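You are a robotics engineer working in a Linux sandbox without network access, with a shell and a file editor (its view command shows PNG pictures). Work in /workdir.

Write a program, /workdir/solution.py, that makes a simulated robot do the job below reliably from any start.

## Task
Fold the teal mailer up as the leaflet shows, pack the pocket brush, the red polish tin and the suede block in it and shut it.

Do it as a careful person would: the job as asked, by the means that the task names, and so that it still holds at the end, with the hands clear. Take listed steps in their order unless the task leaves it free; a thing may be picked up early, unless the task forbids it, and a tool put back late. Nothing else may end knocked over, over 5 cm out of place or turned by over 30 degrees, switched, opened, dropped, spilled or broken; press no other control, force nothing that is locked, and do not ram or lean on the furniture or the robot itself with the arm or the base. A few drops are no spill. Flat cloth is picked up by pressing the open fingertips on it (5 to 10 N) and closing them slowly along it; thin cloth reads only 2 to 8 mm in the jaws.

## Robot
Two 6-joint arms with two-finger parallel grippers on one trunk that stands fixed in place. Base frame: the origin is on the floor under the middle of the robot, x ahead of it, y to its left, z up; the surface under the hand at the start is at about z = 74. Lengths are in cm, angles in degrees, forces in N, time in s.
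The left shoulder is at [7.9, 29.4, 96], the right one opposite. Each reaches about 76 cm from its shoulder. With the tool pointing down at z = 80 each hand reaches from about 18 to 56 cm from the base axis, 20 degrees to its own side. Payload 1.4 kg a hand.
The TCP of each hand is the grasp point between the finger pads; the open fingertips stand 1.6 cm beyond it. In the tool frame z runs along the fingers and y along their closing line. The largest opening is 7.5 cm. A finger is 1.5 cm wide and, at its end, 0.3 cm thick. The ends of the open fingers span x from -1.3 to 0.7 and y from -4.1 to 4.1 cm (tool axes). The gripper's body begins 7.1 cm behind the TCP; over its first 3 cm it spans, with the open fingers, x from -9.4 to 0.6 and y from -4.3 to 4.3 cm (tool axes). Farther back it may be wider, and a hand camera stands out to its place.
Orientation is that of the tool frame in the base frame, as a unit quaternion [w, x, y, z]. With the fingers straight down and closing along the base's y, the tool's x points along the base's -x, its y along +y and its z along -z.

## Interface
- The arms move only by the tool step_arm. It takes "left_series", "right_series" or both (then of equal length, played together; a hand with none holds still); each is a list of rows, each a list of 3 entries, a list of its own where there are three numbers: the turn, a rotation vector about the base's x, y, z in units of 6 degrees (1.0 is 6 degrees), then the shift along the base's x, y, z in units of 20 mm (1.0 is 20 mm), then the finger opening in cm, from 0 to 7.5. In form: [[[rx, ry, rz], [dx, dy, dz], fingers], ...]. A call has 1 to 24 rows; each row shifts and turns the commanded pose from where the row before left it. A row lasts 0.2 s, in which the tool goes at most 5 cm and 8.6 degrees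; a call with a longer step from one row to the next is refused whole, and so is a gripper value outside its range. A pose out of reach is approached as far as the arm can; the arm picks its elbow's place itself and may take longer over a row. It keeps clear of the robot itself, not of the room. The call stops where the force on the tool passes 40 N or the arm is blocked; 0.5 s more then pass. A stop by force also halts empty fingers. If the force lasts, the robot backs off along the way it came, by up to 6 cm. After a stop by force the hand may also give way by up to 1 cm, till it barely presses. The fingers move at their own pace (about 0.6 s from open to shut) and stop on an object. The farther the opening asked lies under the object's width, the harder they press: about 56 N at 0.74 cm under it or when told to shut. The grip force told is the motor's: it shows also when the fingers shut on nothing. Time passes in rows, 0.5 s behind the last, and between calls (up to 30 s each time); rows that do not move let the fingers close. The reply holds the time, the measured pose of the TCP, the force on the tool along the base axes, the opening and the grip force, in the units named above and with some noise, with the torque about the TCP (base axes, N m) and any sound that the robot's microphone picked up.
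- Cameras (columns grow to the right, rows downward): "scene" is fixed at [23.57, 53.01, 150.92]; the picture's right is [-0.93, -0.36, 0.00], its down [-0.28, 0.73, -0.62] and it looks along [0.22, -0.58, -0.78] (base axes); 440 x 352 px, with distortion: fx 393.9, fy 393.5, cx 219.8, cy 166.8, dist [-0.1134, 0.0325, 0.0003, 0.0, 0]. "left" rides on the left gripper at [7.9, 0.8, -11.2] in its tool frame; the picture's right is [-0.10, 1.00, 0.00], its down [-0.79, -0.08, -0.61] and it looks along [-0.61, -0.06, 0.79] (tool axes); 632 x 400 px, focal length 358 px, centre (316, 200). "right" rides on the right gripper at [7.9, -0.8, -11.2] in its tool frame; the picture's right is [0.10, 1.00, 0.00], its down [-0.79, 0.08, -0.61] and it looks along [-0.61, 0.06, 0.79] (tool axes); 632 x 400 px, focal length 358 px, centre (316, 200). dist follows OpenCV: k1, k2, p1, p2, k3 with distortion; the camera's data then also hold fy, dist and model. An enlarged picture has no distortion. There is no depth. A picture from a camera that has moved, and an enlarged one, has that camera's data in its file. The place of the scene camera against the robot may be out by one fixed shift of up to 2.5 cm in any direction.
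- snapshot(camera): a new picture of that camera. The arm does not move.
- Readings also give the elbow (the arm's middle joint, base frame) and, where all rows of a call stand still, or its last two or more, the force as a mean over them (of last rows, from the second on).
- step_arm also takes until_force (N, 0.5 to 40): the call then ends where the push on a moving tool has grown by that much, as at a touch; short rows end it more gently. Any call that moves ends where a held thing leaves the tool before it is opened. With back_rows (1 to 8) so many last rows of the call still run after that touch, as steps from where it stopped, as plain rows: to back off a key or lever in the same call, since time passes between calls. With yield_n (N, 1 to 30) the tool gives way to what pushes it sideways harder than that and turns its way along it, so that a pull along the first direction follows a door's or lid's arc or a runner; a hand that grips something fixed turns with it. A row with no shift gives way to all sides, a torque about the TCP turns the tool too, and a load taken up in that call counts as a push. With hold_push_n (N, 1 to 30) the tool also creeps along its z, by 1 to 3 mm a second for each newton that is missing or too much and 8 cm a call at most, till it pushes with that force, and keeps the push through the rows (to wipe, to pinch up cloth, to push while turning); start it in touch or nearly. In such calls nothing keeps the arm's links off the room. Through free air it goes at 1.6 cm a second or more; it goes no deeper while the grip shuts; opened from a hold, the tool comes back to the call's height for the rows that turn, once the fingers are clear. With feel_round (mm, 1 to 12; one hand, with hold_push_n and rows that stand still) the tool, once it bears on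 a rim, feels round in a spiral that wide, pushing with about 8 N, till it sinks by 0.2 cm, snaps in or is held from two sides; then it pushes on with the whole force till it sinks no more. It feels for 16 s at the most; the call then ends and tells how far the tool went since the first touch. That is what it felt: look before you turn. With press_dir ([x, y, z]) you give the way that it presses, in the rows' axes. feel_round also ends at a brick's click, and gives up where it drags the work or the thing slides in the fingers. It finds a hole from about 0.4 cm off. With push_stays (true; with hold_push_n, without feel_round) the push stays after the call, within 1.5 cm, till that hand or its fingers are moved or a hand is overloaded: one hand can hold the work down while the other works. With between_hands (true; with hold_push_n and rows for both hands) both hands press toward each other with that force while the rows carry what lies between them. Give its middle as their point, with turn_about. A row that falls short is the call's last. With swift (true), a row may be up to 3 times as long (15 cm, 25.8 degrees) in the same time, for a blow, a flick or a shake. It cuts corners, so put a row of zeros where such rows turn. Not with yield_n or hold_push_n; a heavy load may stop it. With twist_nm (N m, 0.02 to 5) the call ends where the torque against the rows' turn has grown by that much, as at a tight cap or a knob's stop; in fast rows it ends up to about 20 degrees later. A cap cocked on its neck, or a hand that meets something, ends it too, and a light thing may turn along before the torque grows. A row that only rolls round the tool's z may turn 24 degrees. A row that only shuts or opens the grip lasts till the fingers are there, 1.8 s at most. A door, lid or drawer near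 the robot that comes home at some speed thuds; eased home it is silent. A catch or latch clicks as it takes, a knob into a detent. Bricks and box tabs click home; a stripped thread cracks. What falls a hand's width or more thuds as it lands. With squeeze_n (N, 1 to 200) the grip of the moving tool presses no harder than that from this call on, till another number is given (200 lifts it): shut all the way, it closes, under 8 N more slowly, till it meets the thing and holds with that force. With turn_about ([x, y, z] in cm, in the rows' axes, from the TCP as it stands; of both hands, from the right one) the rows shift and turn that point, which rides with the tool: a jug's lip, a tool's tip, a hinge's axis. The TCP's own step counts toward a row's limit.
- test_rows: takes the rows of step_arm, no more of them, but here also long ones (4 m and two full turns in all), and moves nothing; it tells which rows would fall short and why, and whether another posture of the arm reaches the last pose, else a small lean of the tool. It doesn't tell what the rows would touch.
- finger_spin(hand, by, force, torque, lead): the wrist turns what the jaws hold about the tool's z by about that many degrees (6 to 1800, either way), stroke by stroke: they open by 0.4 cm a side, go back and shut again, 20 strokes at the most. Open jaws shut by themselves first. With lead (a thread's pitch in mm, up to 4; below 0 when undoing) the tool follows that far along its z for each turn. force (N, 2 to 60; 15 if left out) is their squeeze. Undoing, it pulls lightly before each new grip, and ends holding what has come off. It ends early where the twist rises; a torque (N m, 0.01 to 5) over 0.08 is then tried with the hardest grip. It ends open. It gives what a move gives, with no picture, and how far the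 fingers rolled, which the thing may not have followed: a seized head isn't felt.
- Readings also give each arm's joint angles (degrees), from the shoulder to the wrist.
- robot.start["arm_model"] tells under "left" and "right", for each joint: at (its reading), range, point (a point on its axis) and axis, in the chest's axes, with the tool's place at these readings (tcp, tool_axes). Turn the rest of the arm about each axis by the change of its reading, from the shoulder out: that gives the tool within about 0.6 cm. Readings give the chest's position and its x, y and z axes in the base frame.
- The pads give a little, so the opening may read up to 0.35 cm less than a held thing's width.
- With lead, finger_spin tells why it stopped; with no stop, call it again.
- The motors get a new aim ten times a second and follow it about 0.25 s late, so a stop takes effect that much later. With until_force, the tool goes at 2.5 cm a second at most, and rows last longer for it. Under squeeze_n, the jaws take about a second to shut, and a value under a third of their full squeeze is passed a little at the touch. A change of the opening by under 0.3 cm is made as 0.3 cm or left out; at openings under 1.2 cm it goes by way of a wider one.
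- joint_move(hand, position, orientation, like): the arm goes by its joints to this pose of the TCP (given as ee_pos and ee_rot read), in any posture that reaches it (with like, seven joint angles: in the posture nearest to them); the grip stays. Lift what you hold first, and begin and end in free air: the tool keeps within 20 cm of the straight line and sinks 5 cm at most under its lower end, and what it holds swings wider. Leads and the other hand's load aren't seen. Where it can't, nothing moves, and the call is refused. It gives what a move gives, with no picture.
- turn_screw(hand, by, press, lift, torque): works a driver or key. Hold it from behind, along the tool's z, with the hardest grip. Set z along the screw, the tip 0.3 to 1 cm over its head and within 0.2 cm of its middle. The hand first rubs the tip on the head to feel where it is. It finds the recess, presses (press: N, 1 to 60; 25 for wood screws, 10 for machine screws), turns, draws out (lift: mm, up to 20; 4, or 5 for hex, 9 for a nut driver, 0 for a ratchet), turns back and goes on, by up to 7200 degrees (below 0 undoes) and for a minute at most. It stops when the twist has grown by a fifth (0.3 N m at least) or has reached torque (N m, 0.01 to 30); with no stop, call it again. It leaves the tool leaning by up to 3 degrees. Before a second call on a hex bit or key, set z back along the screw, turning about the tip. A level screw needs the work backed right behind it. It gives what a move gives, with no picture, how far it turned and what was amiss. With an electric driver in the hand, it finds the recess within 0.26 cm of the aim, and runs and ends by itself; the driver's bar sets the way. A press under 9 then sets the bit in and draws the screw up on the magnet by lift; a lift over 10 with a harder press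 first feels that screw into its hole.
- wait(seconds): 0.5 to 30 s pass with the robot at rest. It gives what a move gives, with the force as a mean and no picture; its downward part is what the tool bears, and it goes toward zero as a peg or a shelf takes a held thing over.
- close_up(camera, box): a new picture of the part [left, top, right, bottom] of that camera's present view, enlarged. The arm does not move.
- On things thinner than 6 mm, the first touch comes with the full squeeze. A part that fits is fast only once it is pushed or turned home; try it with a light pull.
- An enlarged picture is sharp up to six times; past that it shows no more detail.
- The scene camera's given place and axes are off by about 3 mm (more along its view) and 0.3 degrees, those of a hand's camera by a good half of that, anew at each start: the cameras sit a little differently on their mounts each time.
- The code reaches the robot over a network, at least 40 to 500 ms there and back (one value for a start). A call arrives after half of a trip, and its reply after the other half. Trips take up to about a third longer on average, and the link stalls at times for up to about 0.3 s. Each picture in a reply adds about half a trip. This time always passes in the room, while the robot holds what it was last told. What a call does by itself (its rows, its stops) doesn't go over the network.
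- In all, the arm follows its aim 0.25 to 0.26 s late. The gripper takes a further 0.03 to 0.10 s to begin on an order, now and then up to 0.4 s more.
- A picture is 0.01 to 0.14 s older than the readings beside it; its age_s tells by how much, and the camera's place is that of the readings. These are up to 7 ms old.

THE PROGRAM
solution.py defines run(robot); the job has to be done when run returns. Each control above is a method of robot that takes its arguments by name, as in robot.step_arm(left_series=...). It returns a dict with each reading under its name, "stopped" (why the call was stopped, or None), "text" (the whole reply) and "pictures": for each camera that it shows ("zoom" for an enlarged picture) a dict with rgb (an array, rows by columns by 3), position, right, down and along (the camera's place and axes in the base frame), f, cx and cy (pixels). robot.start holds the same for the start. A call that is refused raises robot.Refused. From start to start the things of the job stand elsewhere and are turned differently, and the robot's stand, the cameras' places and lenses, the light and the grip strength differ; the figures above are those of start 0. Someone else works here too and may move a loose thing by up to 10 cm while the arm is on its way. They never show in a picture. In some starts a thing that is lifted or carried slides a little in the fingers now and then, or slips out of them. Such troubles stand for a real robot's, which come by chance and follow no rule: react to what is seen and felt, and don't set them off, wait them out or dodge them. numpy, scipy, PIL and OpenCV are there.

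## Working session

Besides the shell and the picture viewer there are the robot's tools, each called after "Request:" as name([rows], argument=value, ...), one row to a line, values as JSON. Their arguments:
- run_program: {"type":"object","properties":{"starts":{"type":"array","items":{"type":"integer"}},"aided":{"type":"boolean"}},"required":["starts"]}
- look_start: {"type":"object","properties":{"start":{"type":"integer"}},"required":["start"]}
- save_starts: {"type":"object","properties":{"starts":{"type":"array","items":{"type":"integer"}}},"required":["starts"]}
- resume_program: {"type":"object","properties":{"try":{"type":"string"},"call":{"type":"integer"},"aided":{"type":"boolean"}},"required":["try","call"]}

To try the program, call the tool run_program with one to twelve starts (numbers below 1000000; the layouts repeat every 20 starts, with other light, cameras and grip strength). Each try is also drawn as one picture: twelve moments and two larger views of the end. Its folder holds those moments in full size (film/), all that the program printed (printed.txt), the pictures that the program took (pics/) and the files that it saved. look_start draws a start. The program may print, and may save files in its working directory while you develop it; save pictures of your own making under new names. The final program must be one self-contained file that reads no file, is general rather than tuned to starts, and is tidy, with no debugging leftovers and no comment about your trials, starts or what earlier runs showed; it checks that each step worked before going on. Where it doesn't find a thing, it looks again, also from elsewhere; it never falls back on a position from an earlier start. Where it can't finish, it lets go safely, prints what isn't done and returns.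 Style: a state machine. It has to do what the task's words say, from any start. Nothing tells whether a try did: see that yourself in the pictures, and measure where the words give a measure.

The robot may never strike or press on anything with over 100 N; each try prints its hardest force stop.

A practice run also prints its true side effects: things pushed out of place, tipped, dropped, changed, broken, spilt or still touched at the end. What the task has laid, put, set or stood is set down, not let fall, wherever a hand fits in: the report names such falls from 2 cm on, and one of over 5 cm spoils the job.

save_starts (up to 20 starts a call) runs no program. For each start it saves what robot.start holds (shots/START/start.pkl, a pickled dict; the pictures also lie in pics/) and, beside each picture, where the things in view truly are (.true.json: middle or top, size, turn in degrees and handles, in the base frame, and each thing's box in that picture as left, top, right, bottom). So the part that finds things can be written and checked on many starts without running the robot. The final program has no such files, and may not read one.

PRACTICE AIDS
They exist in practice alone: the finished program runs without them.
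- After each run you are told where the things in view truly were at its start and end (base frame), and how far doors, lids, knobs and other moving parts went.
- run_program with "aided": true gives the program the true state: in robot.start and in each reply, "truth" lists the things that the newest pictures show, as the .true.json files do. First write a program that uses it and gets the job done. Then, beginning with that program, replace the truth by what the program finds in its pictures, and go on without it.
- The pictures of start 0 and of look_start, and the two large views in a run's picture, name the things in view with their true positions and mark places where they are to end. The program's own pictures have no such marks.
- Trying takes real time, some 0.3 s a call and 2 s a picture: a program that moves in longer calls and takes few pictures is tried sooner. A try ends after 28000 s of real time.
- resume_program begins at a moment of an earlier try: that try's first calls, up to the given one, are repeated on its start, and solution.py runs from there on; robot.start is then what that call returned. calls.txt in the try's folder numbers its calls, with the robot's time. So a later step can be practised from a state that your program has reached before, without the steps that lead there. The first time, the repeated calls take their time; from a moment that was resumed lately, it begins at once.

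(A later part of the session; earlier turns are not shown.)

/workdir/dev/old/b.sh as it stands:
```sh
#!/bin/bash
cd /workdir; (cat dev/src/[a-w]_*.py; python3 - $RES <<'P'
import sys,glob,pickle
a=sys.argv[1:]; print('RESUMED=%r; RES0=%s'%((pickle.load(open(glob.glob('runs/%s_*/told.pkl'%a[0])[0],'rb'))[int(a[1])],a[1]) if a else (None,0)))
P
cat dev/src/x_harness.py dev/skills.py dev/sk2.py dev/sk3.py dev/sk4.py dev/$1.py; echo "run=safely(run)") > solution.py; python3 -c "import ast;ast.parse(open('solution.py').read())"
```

View /workdir/view/a.png

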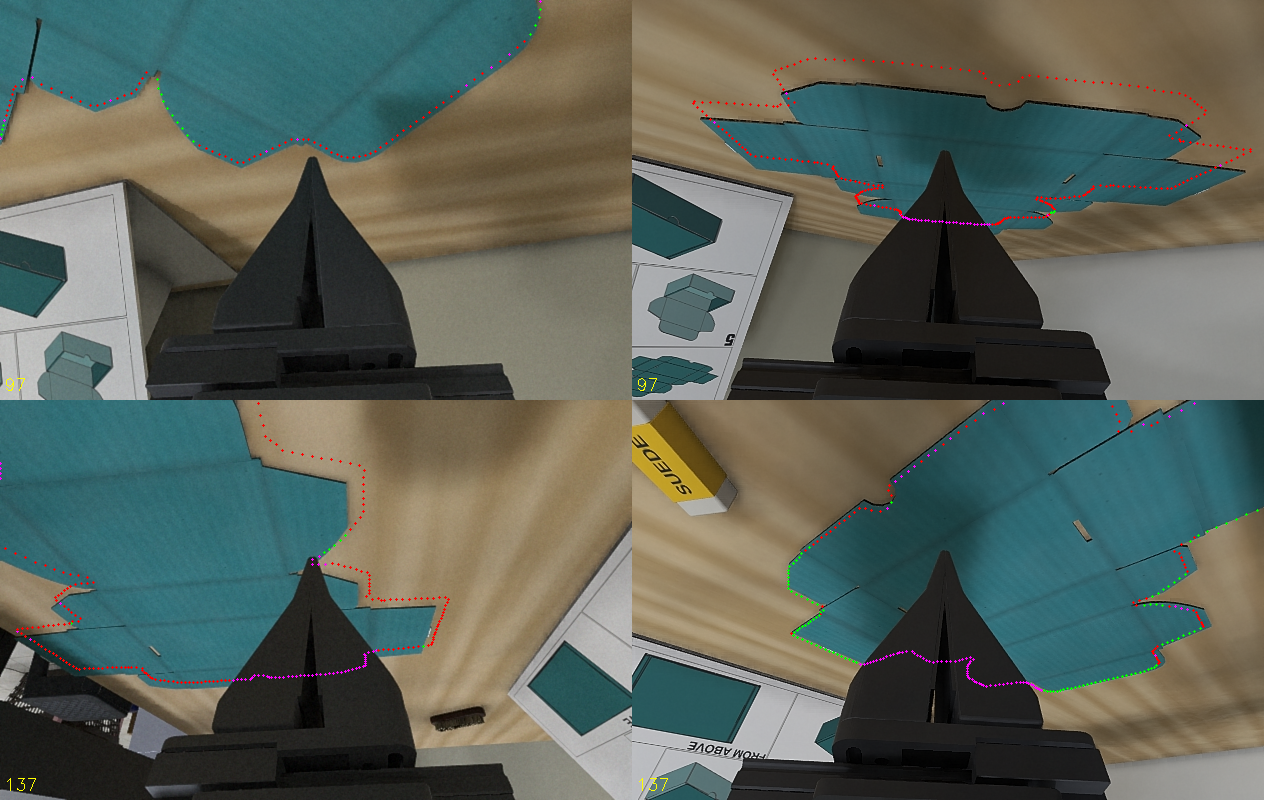

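```bash
cd /workdir; wc -l dev/src/*; cat dev/b.sh; cat dev/src/h_fold.py
```

```text
   308 dev/src/a_base.py
   140 dev/src/b_mailer.py
    49 dev/src/c_room.py
   263 dev/src/d_sight.py
   220 dev/src/e_find.py
   248 dev/src/f_bench.py
   179 dev/src/g_prepare.py
   345 dev/src/h_fold.py
   308 dev/src/i_pack.py
   105 dev/src/j_close.py
   257 dev/src/k_job.py
   129 dev/src/z_dev.py
  2551 total
#!/bin/bash
# [RES="067 123"] [STOP=state] [REC=n] [MAXC=n] [AFTER="python"] dev/b.sh   -> solution.py with harness;  dev/b.sh final -> plain
cd /workdir
if [ "$1" = final ]; then cat dev/src/[a-w]_*.py > solution.py; else
(cat dev/src/[a-w]_*.py dev/src/z_dev.py; python3 - $RES <<'P'
import sys,glob,pickle,base64,os
a=sys.argv[1:]; R=None; n=0
if a:
    f=open(glob.glob('runs/%s_*/points.pkl'%a[0])[0],'rb')
    while 1:
        n,b=pickle.load(f)
        if n==int(a[1]): break
    R=base64.b64encode(b)
E=os.environ.get
print('RESUMED=%r; RES0=%d; STOP_AT=%r; MAX_RECOVER=%s; MAX_CALLS=%s; AFTER_RESUME=%r'%(R,n,E('STOP'),E('REC',6),E('MAXC',1500),E('AFTER','')))
P
) > solution.py; fi; python3 -c "import ast;ast.parse(open('solution.py').read())"


# ---------------------------------------------------------------- front and back wall

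BOX_PLACE = {'x': 43.0, 'y': 0.0}
BACK_CREASE, FRONT_CREASE = vec(4.85, 0, 0.1), vec(-4.85, 0, CARD / 2)
WALL = 5.16


def lift_off(bench, hand):
    bench.back_off(hand, 10, rise=1.0)


def press_down(bench, hand, spot, R, force):
    """Holds the blank down with a fingertip."""
    spot = spot + (CARD + lowest_corner(R)) * Z
    bench.fly(hand, spot - 10 * R[:, 2], R, 0)
    bench.take_hold(hand, 'floor', lift_off)
    bench.go(hand, Stop(spot + 0.5 * Z))
    bench.go(hand, Stop(spot, push=-force * Z), PAUSE, pace=0.5)


def claw_front(bench, hand, top=25):
    """Lifts the front wall's edge off the table: one finger bears on the floor while the other claws at the edge."""
    side = bench.lid_side
    span, heel = WALL + 0.9, vec(-3.95, -2.5 * side, CARD)
    R, down = pointing(-Z, side * Y), -19 * Z
    toward_heel = np.sign(R[:, 1] @ X)

    def pose(angle, gap, lift=0.0):
        tilt = turn(angle * Y)
        return heel - tilt @ X * gap / 2 + lift * Z, tilt @ R

    bench.fly(hand, pose(-1.3, span + 0.7, 8)[0], R, span + 0.7)
    hand.finger = toward_heel * (span + 0.7) * 0.15
    bench.go(hand, Stop(*pose(-1.3, span + 0.7, 0.4)), Stop(*pose(-1.3, span + 0.7), push=down), pace=1.5)
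    bench.go(hand, Stop(*pose(-1.3, span), span - 0.8), PAUSE, PAUSE, PAUSE, pace=0.1, squeeze_n=12)
    hand.finger = toward_heel * span / 2
    bench.go(hand, *(Stop(*pose(angle, span - 0.1), span - 1) for angle in np.linspace(-1.3, top, 5)[1:]), pace=1)
    bench.go(hand, Stop(*pose(top, OPEN), OPEN, -3 * Z), Stop(*pose(0.8 * top, OPEN, 1.5), push=NO_PUSH),
             Stop(*pose(0, OPEN, 8.5)), pace=1.5, squeeze_n=FULL_SQUEEZE)
    bench.expect({'front': max(9, bench.mailer['front'])})


def loosen_front(bench):
    hand = bench.hands[-bench.lid_side]
    bench.home(bench.other(hand))
    claw_front(bench, hand)


def loosen_back(bench):
    """Bends the back crease by lifting the front end; with the floor pressed down again, the lid then stands up."""
    side = bench.lid_side
    holder, lifter = bench.hands[side], bench.hands[-side]
    blade, b = slanted(-X, 55, side * Y), -2.5 * side
    press_down(bench, holder, 7 * X, slanted(X, 40, side * Y), 14)
    edge = vec(-4.85 - WALL, b, -0.05)
    bench.fly(lifter, edge - 1.3 * X + 2 * Z - 5 * blade[:, 2], blade, 0)
    bench.go(lifter, Stop(edge - 1.3 * X + 1.2 * Z), Stop(edge - 1.3 * X), pace=1)
    bench.go(lifter, Stop(edge + 0.7 * X), pace=0.6)
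    arc = Arc(BACK_CREASE + b * Y, -X, Z, ramp([0, 15], [14.1, 13.8]), blade, 0.25)
    bench.sweep(lifter, arc, (0, 15, 30, 48), ramp([0, 15, 30], [4, 20, 12]))
    bench.go(lifter, *arc.stops(48, 10, step=15), Stop(vec(-12, b, 2.5)), Stop(vec(-13, b, 8)))
    bench.release(holder)
    bench.expect({'back': 17})
    hold_floor(bench, lifter)


def hold_floor(bench, hand):
    """Holds the floor down from over the front wall, with the hand low enough for the lid to come over it."""
    foot = slanted(-X, 60, bench.lid_side * Y)

    def slide_out(bench, hand):
        bench.go(hand, Stop(push=NO_PUSH), Stop(vec(-4.8, 0, 1.2)), Stop(vec(-4.8, 0, 1.2) - 12 * foot[:, 2]))

    if not bench.holds_by(hand, 'floor'):
        bench.fly(hand, vec(-3.8, 0, 5.5) - 6 * foot[:, 2], foot, 0)
        bench.take_hold(hand, 'floor', slide_out)
        bench.go(hand, Stop(vec(-3.3, 0, 4)), Stop(vec(-3.8, 0, 0.7)), pace=1)
        bench.go(hand, Stop(vec(-3.8, 0, 0.45), push=-10 * Z))


def lid_end_height(mailer):
    return mailer.points(np.array([list(PANELS).index('tuck')]), vec(24, 0, 0)[None])[0, 2] - TABLE


def raise_back(bench):
    """Folds the back wall far over, so that it springs back to upright."""
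    side, start = bench.lid_side, bench.mailer['back']
    lifter, holder = bench.hands[side], bench.hands[-side]
    blade = slanted(X, 55, side * Y)
    arc = Arc(BACK_CREASE, X, Z, ramp([0, 50, 75, 115], [17, 17, 12, 4.5]), blade, 0.25)
    hold_floor(bench, holder)
    if start < 40:
        height = min(2.0, lid_end_height(bench.mailer) - 1.8)
        bench.fly(lifter, vec(26, 0, height + 1), blade, 0)
        bench.go(lifter, Stop(vec(21.5, 0, height)))
        angles = [10, 30, 50, 75, 95, 115, 139]
    else:
        bench.fly(lifter, arc.place(start - 25), blade, 0)
        angles = [start - 25] + [angle for angle in (75, 95, 115, 139) if angle > start - 15]
    bench.expect({'back': 100})
    bench.sweep(lifter, arc, angles, ramp([15, 40], [0, 11]), gain=0.3, most=11)
    bench.go(lifter, Stop(push=vec(-1.5, 0, -3)))
    bench.release(holder)
    try:
        for first, last in ((139, 150), (150, 158), (158, 167)):
            bench.go(lifter, *arc.stops(first, last, ramp([135, 142, 150, 160, 167], [12, 18, 50, 95, 120]),
                                        ramp([135, 148, 160], [1.2, 3.5, 4]), step=4), pace=1.5)
    except Halted:
        pass
    back = arc._replace(radius=4.3)
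    bench.go(lifter, *back.stops(160, 70, step=18), Stop(vec(10, 0, 5)), Stop(vec(14, 0, 7)))
    bench.expect({'back': 92, 'lid': 4, part(LEFT, 'back ear'): -42, part(RIGHT, 'back ear'): -42})


def on_front(angle, height, b):
    return FRONT_CREASE + vec(-height * cos(angle), b, height * sin(angle))


def carry(bench, hand, goal):
    """Slides the mailer, which the hand holds, to the goal."""
    held, (place, R) = bench.holds[hand], hand.goal
    place, R = held.mailer.axes.T @ (place - held.mailer.place), held.mailer.axes.T @ R
    steps = steps_to(bench.mailer, goal)
    way = on_the_way(held.mailer, steps, 7)[1:]
    bench.body.play({hand: hand.line([Stop(mailer.at(place), mailer.axes @ R) for mailer in way], 2, 7.5)})
    bench.holds[hand], bench.mailer = held._replace(mailer=way[-1]), bench.mailer.moved(steps)


def raise_front(bench):
    """Pinches the front wall, stands it up and swings the mailer round by it, its front to the robot."""
    side, start = bench.lid_side, bench.mailer['front']
    hand, b, gap = bench.hands[-side], -3 * side, 2.5

    def pinch(angle, height=3.7):
        return on_front(angle, height, b), slanted(-X, 90 - angle, side * Y)

    def slip_off(bench, hand):
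        bench.go(hand, Stop(*pinch(70), push=NO_PUSH), Stop(*pinch(60), 3), PAUSE, PAUSE, Stop(*pinch(60, 10)),
                 squeeze_n=FULL_SQUEEZE)

    bench.home(bench.other(hand))
    if start < 25:
        start, R, up = 29, pinch(29)[1], vec(sin(29), 0, cos(29))
        lower_tip = [vec(a, b, z) + gap / 2 * up for a, z in ((-11.5, 2), (-11.5, 1.2), (-11.3, 0.05), (-8.9, 0.05))]
        bench.fly(hand, lower_tip[0] - 4 * R[:, 2], R, gap)
        bench.go(hand, Stop(lower_tip[1]), Stop(lower_tip[2]), pace=1)
        bench.go(hand, Stop(lower_tip[3]), pace=0.6)
        bench.go(hand, Stop(on_front(20, 3.8, b) + 0.5 * up, opening=1.2), Stop(*pinch(29), 0), PAUSE, PAUSE, PAUSE,
                 squeeze_n=40)
    else:
        start = max(start, 40)
        bench.fly(hand, *pinch(start, 10), 3.5)
        bench.go(hand, Stop(*pinch(start)), Stop(opening=0), *[PAUSE] * 4, squeeze_n=40)
    bench.take_hold(hand, 'front edge', slip_off)
    bench.go(hand, *(Stop(*pinch(angle), push=-3 * Z) for angle in np.linspace(start, 103, 11)[1:]),
             Stop(*pinch(90), push=NO_PUSH))
    bench.expect({'front': 90})
    carry(bench, hand, Mailer({**BOX_PLACE, 'heading': 15 * side}))
    bench.release(hand)
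    bench.expect({'front': 52})


def front_grip(hand, angle, height=1.1):
    return (on_front(angle, height, 5.3 * hand.side),
            turn((angle - 90) * Y) @ leaning(0, 20 * hand.side, hand.side * Y))


def tilt_front(bench, hand, first, last):
    bench.go(hand, *(Stop(*front_grip(hand, angle), push=-12 * Z) for angle in np.linspace(first, last, 5)[1:]), PAUSE)
    bench.expect({'front': last})


def hold_front(bench, hand):
    """Holds the mailer down by the foot of its front wall, with that wall upright and square to the robot."""
    def slip_off(bench, hand):
        rest = 85 if bench.locked else 68
        place, R = front_grip(hand, rest)
        bench.go(hand, Stop(push=-3 * Z), Stop(place, R, push=NO_PUSH), Stop(opening=1.5), PAUSE,
                 Stop(place - R[:, 2], opening=3.2), PAUSE, Stop(place - 8 * R[:, 2]), squeeze_n=FULL_SQUEEZE)
        bench.expect({'front': 90 if bench.locked else 55})

    if bench.holds_by(hand, 'front'):
        return
    if bench.holds:
        free_hands(bench)
        bench.look(hand, {'front': (30, 95)})
    start = np.clip(bench.mailer['front'] + 5, 55, 90)
    bench.fly(hand, *front_grip(hand, start, 9), 3.6)
    bench.take_hold(hand, 'front', slip_off)
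    bench.go(hand, Stop(*front_grip(hand, start, 2.7)))
    bench.go(hand, Stop(opening=1.5), Stop(*front_grip(hand, start, 1.2)), Stop(opening=0), PAUSE, PAUSE, PAUSE,
             pace=0.6, squeeze_n=25)
    bench.go(hand, *(Stop(*front_grip(hand, angle), push=-3 * Z) for angle in np.linspace(start, 90, 5)[1:]))
    bench.expect({'front': 90})
    square = Mailer({**BOX_PLACE, 'heading': 0})
    if np.abs(square.points()[CARD_PANEL == 0] - bench.mailer.points()[CARD_PANEL == 0]).max() > 1:
        bench.go(hand, Stop(push=NO_PUSH))
        carry(bench, hand, square)
    bench.go(hand, Stop(push=-12 * Z), PAUSE)
    bench.look(bench.other(hand))


def free_hands(bench):
    for hand in list(bench.holds):
        bench.release(hand)
        bench.home(hand)


# ---------------------------------------------------------------- ears and side walls

SIDE_WALL = ('outer', 'top', 'inner')
WALL_JAWS = leaning(-28, 0, -X)


def wall_grip(hand):
    return vec(-0.6, 7.84 * hand.side, 2.6), WALL_JAWS


def hold_wall(bench, hand):
    """Holds the mailer down by the finished side wall on the hand's side."""
    place, R = wall_grip(hand)

    def slip_off(bench, hand):
        bench.go(hand, Stop(push=NO_PUSH), Stop(opening=2.5), PAUSE, PAUSE, Stop(place - 7 * R[:, 2]),
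                 squeeze_n=FULL_SQUEEZE)

    if bench.holds_by(hand, 'wall'):
        return
    free_hands(bench)
    bench.fly(hand, place - 6 * R[:, 2], R, 3)
    bench.take_hold(hand, 'wall', slip_off)
    bench.go(hand, Stop(place), Stop(opening=0), PAUSE, PAUSE, PAUSE, squeeze_n=20)
    bench.go(hand, Stop(push=-11 * Z), PAUSE)
    bench.look(bench.other(hand))


def hold_for(bench, side):
    """Has the other hand hold the mailer for work on this side."""
    (hold_wall if part(-side, 'outer') in bench.locked else hold_front)(bench, bench.hands[-side])


def push_ear(bench, hand, wall, R, angles, moment):
    side, inward = hand.side, X if wall == 'front' else -X
    arc = Arc(vec(0, 7.84 * side, 1.6) - 4.85 * inward, side * Y, inward, 3.3, R, 0.4)
    behind = arc.place(angles[0]) - 1.5 * arc.outward(angles[0] + 90) - 1.5 * inward * (angles[0] < -45)
    bench.fly(hand, behind + 5 * side * Y + 3 * Z, value_at(angles[0], R), 0)
    bench.go(hand, Stop(behind), Stop(arc.place(angles[0])))
    bench.sweep(hand, arc, angles, moment, gain=0.3, most=4)
    rest = angles[-1] / 2
    bench.go(hand, *arc.stops(angles[-1], rest - 15, step=20), Stop(arc.place(rest - 15) + 3 * side * Y + 2 * Z))
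    bench.expect({part(side, f'{wall} ear'): rest})


def fold_ear(bench, side, wall):
    """Folds an ear far over, so that it springs back to nearly square."""
    def blade(angle):
        out = level(side * np.interp(angle, [0, 90, 168], [100, 85, 80]))
        return slanted(out, 45, out)

    hand, now = bench.hands[side], bench.mailer[part(side, f'{wall} ear')]
    if wall == 'front':
        push_ear(bench, hand, wall, blade, (min(now - 30, 20), 45, 90, 157), ramp([-10, 10, 40], [0, 4, 3.5]))
        return
    if now < 40:
        push_ear(bench, hand, wall, leaning(0, 55 * side, -X), (min(now, 0) - 30, 0, 50, 105),
                 ramp([-50, -20, 40], [0, 4, 3.5]))
    push_ear(bench, hand, wall, turn(-30 * Y) @ leaning(0, 47 * side, -X) @ turn(90 * side * Z), (20, 90, 157),
             ramp([45, 75], [0, 3.5]))


def roll_wall(bench, side):
    """Stands the outer wall up and rolls the inner wall over the ears and down inside."""
    def at(b, z, a=0.0):
        return vec(a, b * side, z)

    hand, holder = bench.hands[side], bench.hands[-side]
    by_front = bench.holds_by(holder, 'front')
    blade = slanted(side * Y, 55, -X)
    arc = Arc(at(8.08, 0.1), side * Y, Z, 7.1, blade, 0.0)
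    if bench.mailer[part(side, 'outer')] < 20:
        grip, R = front_grip(holder, 90) if by_front else wall_grip(holder)
        lift, roll = (1.0, 3) if by_front else (0.6, 4)
        bench.fly(hand, at(21, 2, -1.5) - 5 * blade[:, 2], blade, 0)
        bench.go(hand, Stop(at(20.5, 1.5, -1.5)), Stop(at(20.2, 0.3, -1.5)), pace=1.5)
        bench.go(holder, Stop(push=NO_PUSH), Stop(grip + lift * Z, turn(roll * side * X) @ R), PAUSE, pace=0.3)
        bench.go(hand, Stop(at(17.9, 0.3, -1.5)), Stop(at(17.6, 1.7, -1)), pace=1)
        bench.go(holder, Stop(grip, R), Stop(push=-12 * Z), pace=0.3)
        if by_front:
            tilt_front(bench, holder, 90, 78)
        bench.go(hand, Stop(at(16.8, 2.6), push=at(-1.5, 1.5)), Stop(at(15.6, 2.3), push=at(-2.5, 1)),
                 Stop(at(14.9, 2.2), push=at(-2.5, 1.5)), pace=0.7)
        angles = (17, 40, 70, 90)
    else:
        arc = arc._replace(radius=4.5)
        bench.fly(hand, arc.place(12) + 6 * side * Y + Z, blade, 0)
        bench.go(hand, Stop(arc.place(12)))
        if by_front:
            tilt_front(bench, holder, 90, 78)
        angles = (12, 50, 90)
    bench.expect({part(side, 'outer'): 90})
    bench.sweep(hand, arc, angles, ramp([20, 40, 70], [14, 10, 10]), most=12)
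    if by_front:
        tilt_front(bench, holder, 78, 91)

    inner_finger = np.sign(WALL_JAWS[:, 1] @ at(-1, 0))

    def tip(b, z, gap, push=NO_PUSH, R=WALL_JAWS):
        return Stop(at(b, z, -0.3) - inner_finger * gap / 2 * R[:, 1], R, gap, push)

    bench.go(hand, tip(9.5, 7.6, 0, R=leaning(-15, 35 * side, -X)), tip(10.8, 8.5, 0), tip(10.8, 8.5, OPEN), PAUSE,
             pace=1)
    hand.finger = inner_finger * OPEN / 2
    bench.go(hand, tip(8, 8.8, OPEN, at(-2, 0)), tip(5.8, 8.2, OPEN, at(-2, -1)), PAUSE, tip(4.3, 6.2, OPEN, at(-1, -2)),
             PAUSE, tip(4.5, 4, OPEN, at(0, -2.3)), PAUSE, tip(5.1, 2.4, OPEN, at(1, -2)), PAUSE, pace=1)
    hand.finger = 0.0
    bench.expect({part(side, name): 90 for name in (*SIDE_WALL, 'front ear', 'back ear')})
    bench.go(hand, Stop(at(8.2, 2, -0.3), opening=5, push=-Z), PAUSE, squeeze_n=10)


def straddle_wall(bench, side):
    """Brings the open fingers down on both sides of a wall that is rolled but not yet locked."""
    hand, place = bench.hands[side], vec(-0.3, 7.2 * side, 1.6)
    bench.fly(hand, place - 8 * WALL_JAWS[:, 2], WALL_JAWS, 5)
    bench.go(hand, Stop(place), pace=1)


def lock_wall(bench, side):
    """Squeezes the rolled wall while dragging it down, then presses on its top, so that its tab clicks home."""
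    def at(b, z):
        return vec(-0.3, b * side, z)

    hand, jaws = bench.hands[side], WALL_JAWS
    bench.go(hand, Stop(at(7.2, 1.6), None, 2.6, NO_PUSH), PAUSE, PAUSE, squeeze_n=10)
    bench.go(hand, Stop(at(7.6, 2.2), opening=1.2), PAUSE, Stop(at(7.85, 2.2), opening=0), PAUSE, PAUSE, PAUSE,
             squeeze_n=8)
    bench.go(hand, Stop(at(7.85, 1.8), push=-6 * Z), Stop(at(7.85, 1.5), push=-8 * Z), pace=0.3)
    for squeeze in (14, 22, 35):
        bench.go(hand, PAUSE, PAUSE, PAUSE, squeeze_n=squeeze)
    bench.go(hand, Stop(push=NO_PUSH), Stop(opening=2.5), PAUSE, PAUSE, Stop(at(7.85, 2.2) - 7 * jaws[:, 2]),
             squeeze_n=FULL_SQUEEZE)
    top = at(7.84, 5.3 + lowest_corner(jaws))
    bench.go(hand, Stop(top + 2 * Z, opening=0), PAUSE, PAUSE, Stop(top + 0.4 * Z))
    bench.go(hand, Stop(top, push=-14 * Z), PAUSE, Stop(push=NO_PUSH), Stop(top + 4 * Z), pace=0.8)
```

```bash
cd /workdir; cat dev/src/k_job.py dev/src/j_close.py
```

```text
# ---------------------------------------------------------------- the state machine

class GiveUp(Exception):
    """A step has failed too often."""


def ears(side):
    return [part(side, 'back ear'), part(side, 'front ear')]


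def side_wall(side):
    return [part(side, name) for name in SIDE_WALL]


class Job:
    """Each state checks its own step: while that is not done it works on it, else it names the next state."""

    STEPS = ('laying the blank ready', 'raising front and back wall', 'folding the ears', 'locking the side walls',
             'packing the things', 'folding wings and tuck flap', 'shutting the lid')

    def __init__(self, robot):
        self.bench = Bench(robot)
        self.state, self.step, self.tries = self.find_mailer, 0, Counter()
        self.unsure = {}  # crease -> range that it may stand in, till it has been seen again
        self.upset = False

    def run(self):
        while self.state:
            try:
                if self.upset:
                    self.recover()
                self.state = self.state()
            except Setback as setback:
                print(f'Trying again: {setback}')
                self.upset = True

    def may_try(self, what, limit):
        self.tries[what] += 1
        return self.tries[what] <= limit

    def attempt(self, what, limit, unsure=None):
        if not self.may_try(what, limit):
            raise GiveUp(f'could not {what}')
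        self.unsure.update(unsure or {})

    def check(self, hand, bearings=(50,)):
        """Sees what has come of the last moves."""
        self.bench.look(hand, self.unsure, bearings)
        self.unsure = {}

    def recover(self):
        """Lets go of everything and looks at the mailer anew."""
        bench = self.bench
        self.attempt('recover', 25)
        self.clear_hands()
        if bench.table:
            try:
                self.check(bench.hands[LEFT if self.tries['recover'] % 2 else RIGHT], (30, 80))
            except Setback:
                find_again(bench, self.unsure)
        self.upset = False

    def clear_hands(self):
        bench = self.bench
        for hand in sorted(bench.hands.values(), key=bench.busy):
            with suppress(Setback):
                if hand in bench.loads:
                    put_down_load(bench, hand)
            bench.loads.pop(hand, None)
            with suppress(Setback):
                if hand in bench.holds:
                    bench.release(hand)
                elif hand.pose[0][2] < TABLE + 20:
                    bench.move(hand, Stop(opening=min(OPEN, max(hand.gap, 1.0)), push=NO_PUSH), squeeze_n=FULL_SQUEEZE)
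                    bench.back_off(hand, 6, rise=1.0)
            with suppress(Setback):
                bench.home(hand)

    def note_locked(self, side):
        fixed = side_wall(side) + ears(side) + ['front', 'back']
        self.bench.locked.update(fixed)
        self.bench.expect(dict.fromkeys(fixed, 89.5))
        self.unsure = {name: limits for name, limits in self.unsure.items() if name not in fixed}

    # states

    def find_mailer(self):
        self.attempt('find the flat mailer', 3)
        survey(self.bench)
        return self.clear_way

    def clear_way(self):
        bench = self.bench
        for thing in bench.things:
            if (not thing.pose or in_the_way(bench, thing)) and self.may_try(f'move the {thing.name} aside', 5):
                pictures = locate(bench, thing)
                if in_the_way(bench, thing):
                    put_aside(bench, thing, pictures)
                    locate(bench, thing)
                    self.check(bench.hands[LEFT if thing.pose[0][1] > 0 else RIGHT])
                return self.clear_way
        return self.loosen_creases if self.tries['calibrate'] else self.turn_blank

    def turn_blank(self):
        bench = self.bench
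        if not lies_sideways(bench) and self.may_try('shove the blank', 10):
            shove_blank(bench)
            self.check(bench.hands[LEFT if bench.mailer['y'] > 0 else RIGHT])
            return self.turn_blank
        if self.may_try('calibrate', 3):
            calibrate_on_blank(bench, [])
        return self.clear_way

    def loosen_creases(self):
        bench, self.step = self.bench, 1
        mailer, front_hand = bench.mailer, bench.hands[-bench.lid_side]
        if lid_end_height(mailer) > 3:
            return self.raise_walls
        free_hands(bench)
        if not lies_sideways(bench, slack=2.5) and mailer['front'] < 15 and self.may_try('shove the blank', 14):
            shove_blank(bench)
        elif mailer['front'] < 5:
            self.attempt('lift the front edge', 6, {'front': (0, 25)})
            loosen_front(bench)
        else:
            self.attempt('bend the back crease', 4, {'back': (0, 40), 'front': (0, 30)})
            loosen_back(bench)
        self.check(bench.other(front_hand) if bench.holds else front_hand, (20, 80))
        return self.loosen_creases

    def raise_walls(self):
        bench = self.bench
        lid_hand, front_hand = bench.hands[bench.lid_side], bench.hands[-bench.lid_side]
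        if bench.mailer['back'] < 84 and self.may_try('raise the back wall', 3) or bench.mailer['back'] < 70:
            self.attempt('fold the back wall', 5, {'back': (10, 120), 'lid': (-10, 60),
                                                    **{part(side, 'back ear'): (-60, 10) for side in (LEFT, RIGHT)}})
            raise_back(bench)
            self.check(lid_hand, (20, 80))
        elif bench.mailer['front'] < 4:
            self.attempt('lift the front edge', 8, {'front': (0, 25)})
            loosen_front(bench)
            self.check(front_hand, (20, 80))
        elif bench.mailer['front'] < 38 or abs(wrapped(bench.mailer['heading'])) > 40:
            self.attempt('raise the front wall', 4, {'front': (0, 95)})
            raise_front(bench)
            self.check(lid_hand, (20, 80))
        else:
            return self.fold_ears
        return self.raise_walls

    def fold_ears(self):
        bench, self.step = self.bench, 2
        for side, wall in itertools.product((-bench.lid_side, bench.lid_side), ('back', 'front')):
            ear = part(side, f'{wall} ear')
            if ear not in bench.locked and bench.mailer[ear] < 72 and self.tries[ear] < 4:
                hold_for(bench, side)
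                self.tries[ear] += 1
                self.unsure.update({ear: (-50, 110)})
                fold_ear(bench, side, wall)
                self.check(bench.hands[side], (70,))
                return self.fold_ears
        return self.lock_side_walls

    def lock_side_walls(self):
        bench, self.step = self.bench, 3
        for side in (bench.lid_side, -bench.lid_side):
            outer = part(side, 'outer')
            if outer in bench.locked:
                continue
            rolled = bench.mailer[outer] > 80
            if rolled and not self.may_try(f'press the {outer} wall home', 2):
                self.note_locked(side)
                continue
            self.attempt(f'lock the {SIDE_NAME[side]} wall', 6)
            hold_for(bench, side)
            clicks = bench.body.clicks
            self.unsure.update({name: (0, 105) for name in side_wall(side)})
            (straddle_wall if rolled else roll_wall)(bench, side)
            lock_wall(bench, side)
            if bench.body.clicks > clicks:
                self.note_locked(side)
            self.check(bench.hands[side], (20, 80))
            if bench.mailer[outer] < 80:
                self.unsure.update({name: (0, 110) for name in ears(side)})
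                self.check(bench.hands[side], (20, 80))
            return self.fold_ears
        return self.pack_things

    def pack_things(self):
        def lies_in_box(thing):
            return thing.pose and in_box(bench, thing.pose[0]) and thing.shows_in(pictures, bench.mailer)

        bench, self.step = self.bench, 4
        free_hands(bench)
        pictures = inspect_box(bench)
        bench.packed += [thing for thing in bench.things if thing not in bench.packed
                         and lies_in_box(thing) and self.tries[f'straighten the {thing.name}'] >= 2]
        thing = next((thing for thing in bench.things if thing not in bench.packed), None)
        if not thing:
            return self.fold_flaps
        self.attempt(f'pack the {thing.name}', 8)
        if lies_in_box(thing):
            self.tries[f'straighten the {thing.name}'] += 1
        else:
            pictures = locate(bench, thing)
        grasp = packing_grasp(bench, thing, thing.pose)
        if grasp:
            pack(bench, thing, grasp, pictures)
        else:
            put_aside(bench, thing, pictures)
        return self.pack_things

    def fold_flaps(self):
        bench, self.step = self.bench, 5
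        holder, worker = bench.hands[RIGHT], bench.hands[LEFT]
        if bench.mailer[part(LEFT, 'wing')] < 78 and self.may_try('fold the left wing', 3):
            hold_lid(bench, holder)
            self.unsure.update({part(LEFT, 'wing'): (0, 120)})
            pinch_wing(bench, worker)
            bench.release(worker)
        elif bench.mailer[part(RIGHT, 'wing')] < 78 and self.may_try('fold the right wing', 3):
            hold_lid(bench, holder)
        elif bench.mailer['tuck'] < 48 and self.may_try('fold the tuck flap', 3):
            hold_lid(bench, holder)
            self.unsure.update({'tuck': (0, 100)})
            fold_tuck(bench, worker)
        elif bench.holds:
            self.unsure.update({part(RIGHT, 'wing'): (0, 120), 'lid': (-5, 30)})
            free_hands(bench)
        else:
            return self.shut
        self.check(worker, (25, 80))
        return self.fold_flaps

    def shut(self):
        bench, self.step = self.bench, 6
        if bench.mailer['lid'] > 86:
            self.clear_hands()
            return None
        self.attempt('shut the lid', 4, {'lid': (0, 95), 'tuck': (30, 120)})
        hand = bench.hands[LEFT if bench.mailer['y'] > -3 else RIGHT]
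        bench.home(bench.other(hand))
        shut_lid(bench, hand)
        self.check(hand, (15, 85))
        return self.shut


def run(robot):
    job = Job(robot)
    try:
        job.run()
        print('The mailer is folded, packed and shut.')
    except GiveUp as reason:
        job.clear_hands()
        print(f'Stopped: {reason}. Not done: {", ".join(Job.STEPS[job.step:])}.')


# ---------------------------------------------------------------- wings, tuck flap and lid

LID, WING_CREASE = 9.39, 7.25


def lid_axes(mailer):
    """A point of the lid's crease, the direction up the lid and the direction in which it shuts."""
    slope = mailer['back'] - 90 + mailer['lid']
    return (vec(4.85 + 5.19 * cos(mailer['back']), 0, CARD / 2 + 5.19 * sin(mailer['back'])),
            vec(-sin(slope), 0, cos(slope)), vec(-cos(slope), 0, -sin(slope)))


def pinch_wing(bench, hand):
    """Pushes the wing round with one finger, the other behind the lid, and pinches it flat; it stays pinched."""
    (crease, up, inward), out, gap = lid_axes(bench.mailer), hand.side * Y, 3.3
    R = pointing(-out * sin(52) - up * cos(52), up)
    arc = Arc(crease + 5.4 * up + WING_CREASE * out - gap / 2 * inward, out, inward, 2.8, R, 0.0)
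    pinch, wing = crease + 5.4 * up + 4.7 * out, part(hand.side, 'wing')

    def slip_off(bench, hand):
        bench.go(hand, Stop(push=NO_PUSH), *(Stop(pinch + 0.4 * width * inward, opening=width)
                                             for width in (1.3, 2.5, 3.7, 5, 6.2, 6.2)), squeeze_n=FULL_SQUEEZE)
        bench.go(hand, Stop(pinch + 2.5 * inward + 9 * out + 3 * Z))
        bench.expect({wing: 92})

    bench.fly(hand, arc.place(-35) + 6 * out + 2 * Z, R, gap)
    bench.go(hand, Stop(arc.place(-35)))
    hand.finger = np.sign(R[:, 1] @ inward) * gap / 2
    bench.go(hand, *arc.stops(-35, 90, ramp([-10, 15], [0, 5]), step=16), pace=1)
    bench.go(hand, Stop(arc.place(90) - 2.3 * out, push=1.25 * arc.outward(215)), pace=0.8)
    hand.finger = 0.0
    bench.take_hold(hand, 'wing', slip_off)
    bench.go(hand, *(Stop(pinch + (width / 2 - 0.3) * inward, None, width, NO_PUSH) for width in (2.6, 1.9, 1.2)),
             Stop(pinch, opening=0), PAUSE, PAUSE, PAUSE, squeeze_n=12)
    bench.expect({wing: 172})


def hold_lid(bench, hand):
    """Holds lid and box by the wing on the hand's side, pinched flat."""
    if bench.holds_by(hand, 'wing'):
        return
    other = bench.other(hand)
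    hold_wall(bench, other)
    pinch_wing(bench, hand)
    bench.release(other)
    bench.go(hand, PAUSE, Stop(push=-6 * Z), PAUSE, squeeze_n=20)
    bench.look(other, {'lid': (-5, 25)})


def fold_tuck(bench, hand):
    """Folds the tuck flap so far that it stays short of square: its spring then keeps the lid shut."""
    (crease, up, inward), out = lid_axes(bench.mailer), hand.side * Y
    arc = Arc(crease + LID * up + 2.5 * out, up, inward, 3.6, pointing(-out * sin(52) - Z * cos(52), -Z), 0.5)
    bench.fly(hand, arc.place(-27) + 7 * out + 2 * Z, arc.R, 0)
    bench.go(hand, Stop(arc.place(-27)))
    bench.sweep(hand, arc, (-20, -2, 16, 34, 52, 70, 88, 104, 120), ramp([-10, 15], [0, 12]), gain=0.7, most=18)
    bench.go(hand, *arc.stops(120, 40, step=20), Stop(arc.place(25) + 7 * out + 4 * Z))
    bench.expect({'tuck': 66})


def shut_lid(bench, hand):
    """Straddles lid and tuck flap, steers the flap in behind the front wall and presses the lid down."""
    reach, entry = 3.4, vec(-3.9, 0, 6.5)

    def straddle(on_lid, on_flap, push=NO_PUSH):
        fingers = np.cross(Y, unit(on_lid - on_flap))
        fingers *= -np.sign(fingers[2])
        return Stop((on_lid + on_flap) / 2, pointing(fingers * cos(20) - hand.side * Y * sin(20), hand.side * Y),
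                    min(OPEN, np.linalg.norm(on_lid - on_flap)), push)

    def on_lid(angle, distance):
        crease, up, inward = lid_axes(bench.mailer.but({'lid': angle}))
        return crease + distance * up - 0.25 * inward

    def steering(share):
        on_flap = start + (entry - start) * share
        way = on_flap - crease
        tuck = np.degrees(np.arccos(np.clip((way @ way - LID ** 2 - reach ** 2) / (2 * LID * reach), -1, 1)))
        slope = bearing([way[2], -way[0]]) - bearing([LID + reach * cos(tuck), reach * sin(tuck)])
        normal, rise = vec(cos(slope), 0, sin(slope)), np.clip(slope + tuck / 2 - 89, 10, 25)
        across = vec(cos(rise), 0, sin(rise))
        gap = (0.25 - way @ normal) / (across @ normal) + 1.2 * (1 - share) ** 2
        return straddle(on_flap + min(7, gap) * across, on_flap, -2 * share ** 0.5 * Z)

    def pressing(angle, push):
        return straddle(on_lid(angle, 6.5), on_lid(angle, 6.5) - vec(5 * cos(8), 0, -5 * sin(8)), push)

    crease, up, inward = lid_axes(bench.mailer)
    start = crease + LID * up + reach * (up * cos(bench.mailer['tuck']) + inward * sin(bench.mailer['tuck']))
    if bench.mailer['lid'] < 70:
        place, R, opening, _ = steering(0)
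        bench.fly(hand, place + 5 * Z, R, opening)
        bench.go(hand, Stop(place + 0.5 * Z))
        bench.go(hand, *map(steering, np.linspace(0, 1, 9)), PAUSE, PAUSE, pace=0.7)
        for angle in (66, 73):
            bench.go(hand, straddle(on_lid(angle, 6), entry, -2 * Z), PAUSE, pace=0.5)
        bench.go(hand, straddle(on_lid(73, 6), on_lid(73, 6) - 5 * vec(cos(5), 0, sin(5)), -2 * Z), PAUSE, PAUSE)
    else:
        bench.fly(hand, pressing(73, NO_PUSH).place + 5 * Z, *pressing(73, NO_PUSH)[1:3])
    bench.go(hand, pressing(73, -2 * Z))
    bench.go(hand, *(stop for angle in (80, 86, 91) for stop in (pressing(angle, -2 * Z), PAUSE)), pace=0.5)
    bench.go(hand, Stop(push=-7 * Z), PAUSE, Stop(push=NO_PUSH), Stop(vec(-3, 0, 12)), pace=0.7)
    bench.expect({'lid': 91, 'tuck': 88, part(LEFT, 'wing'): 90, part(RIGHT, 'wing'): 90})
```

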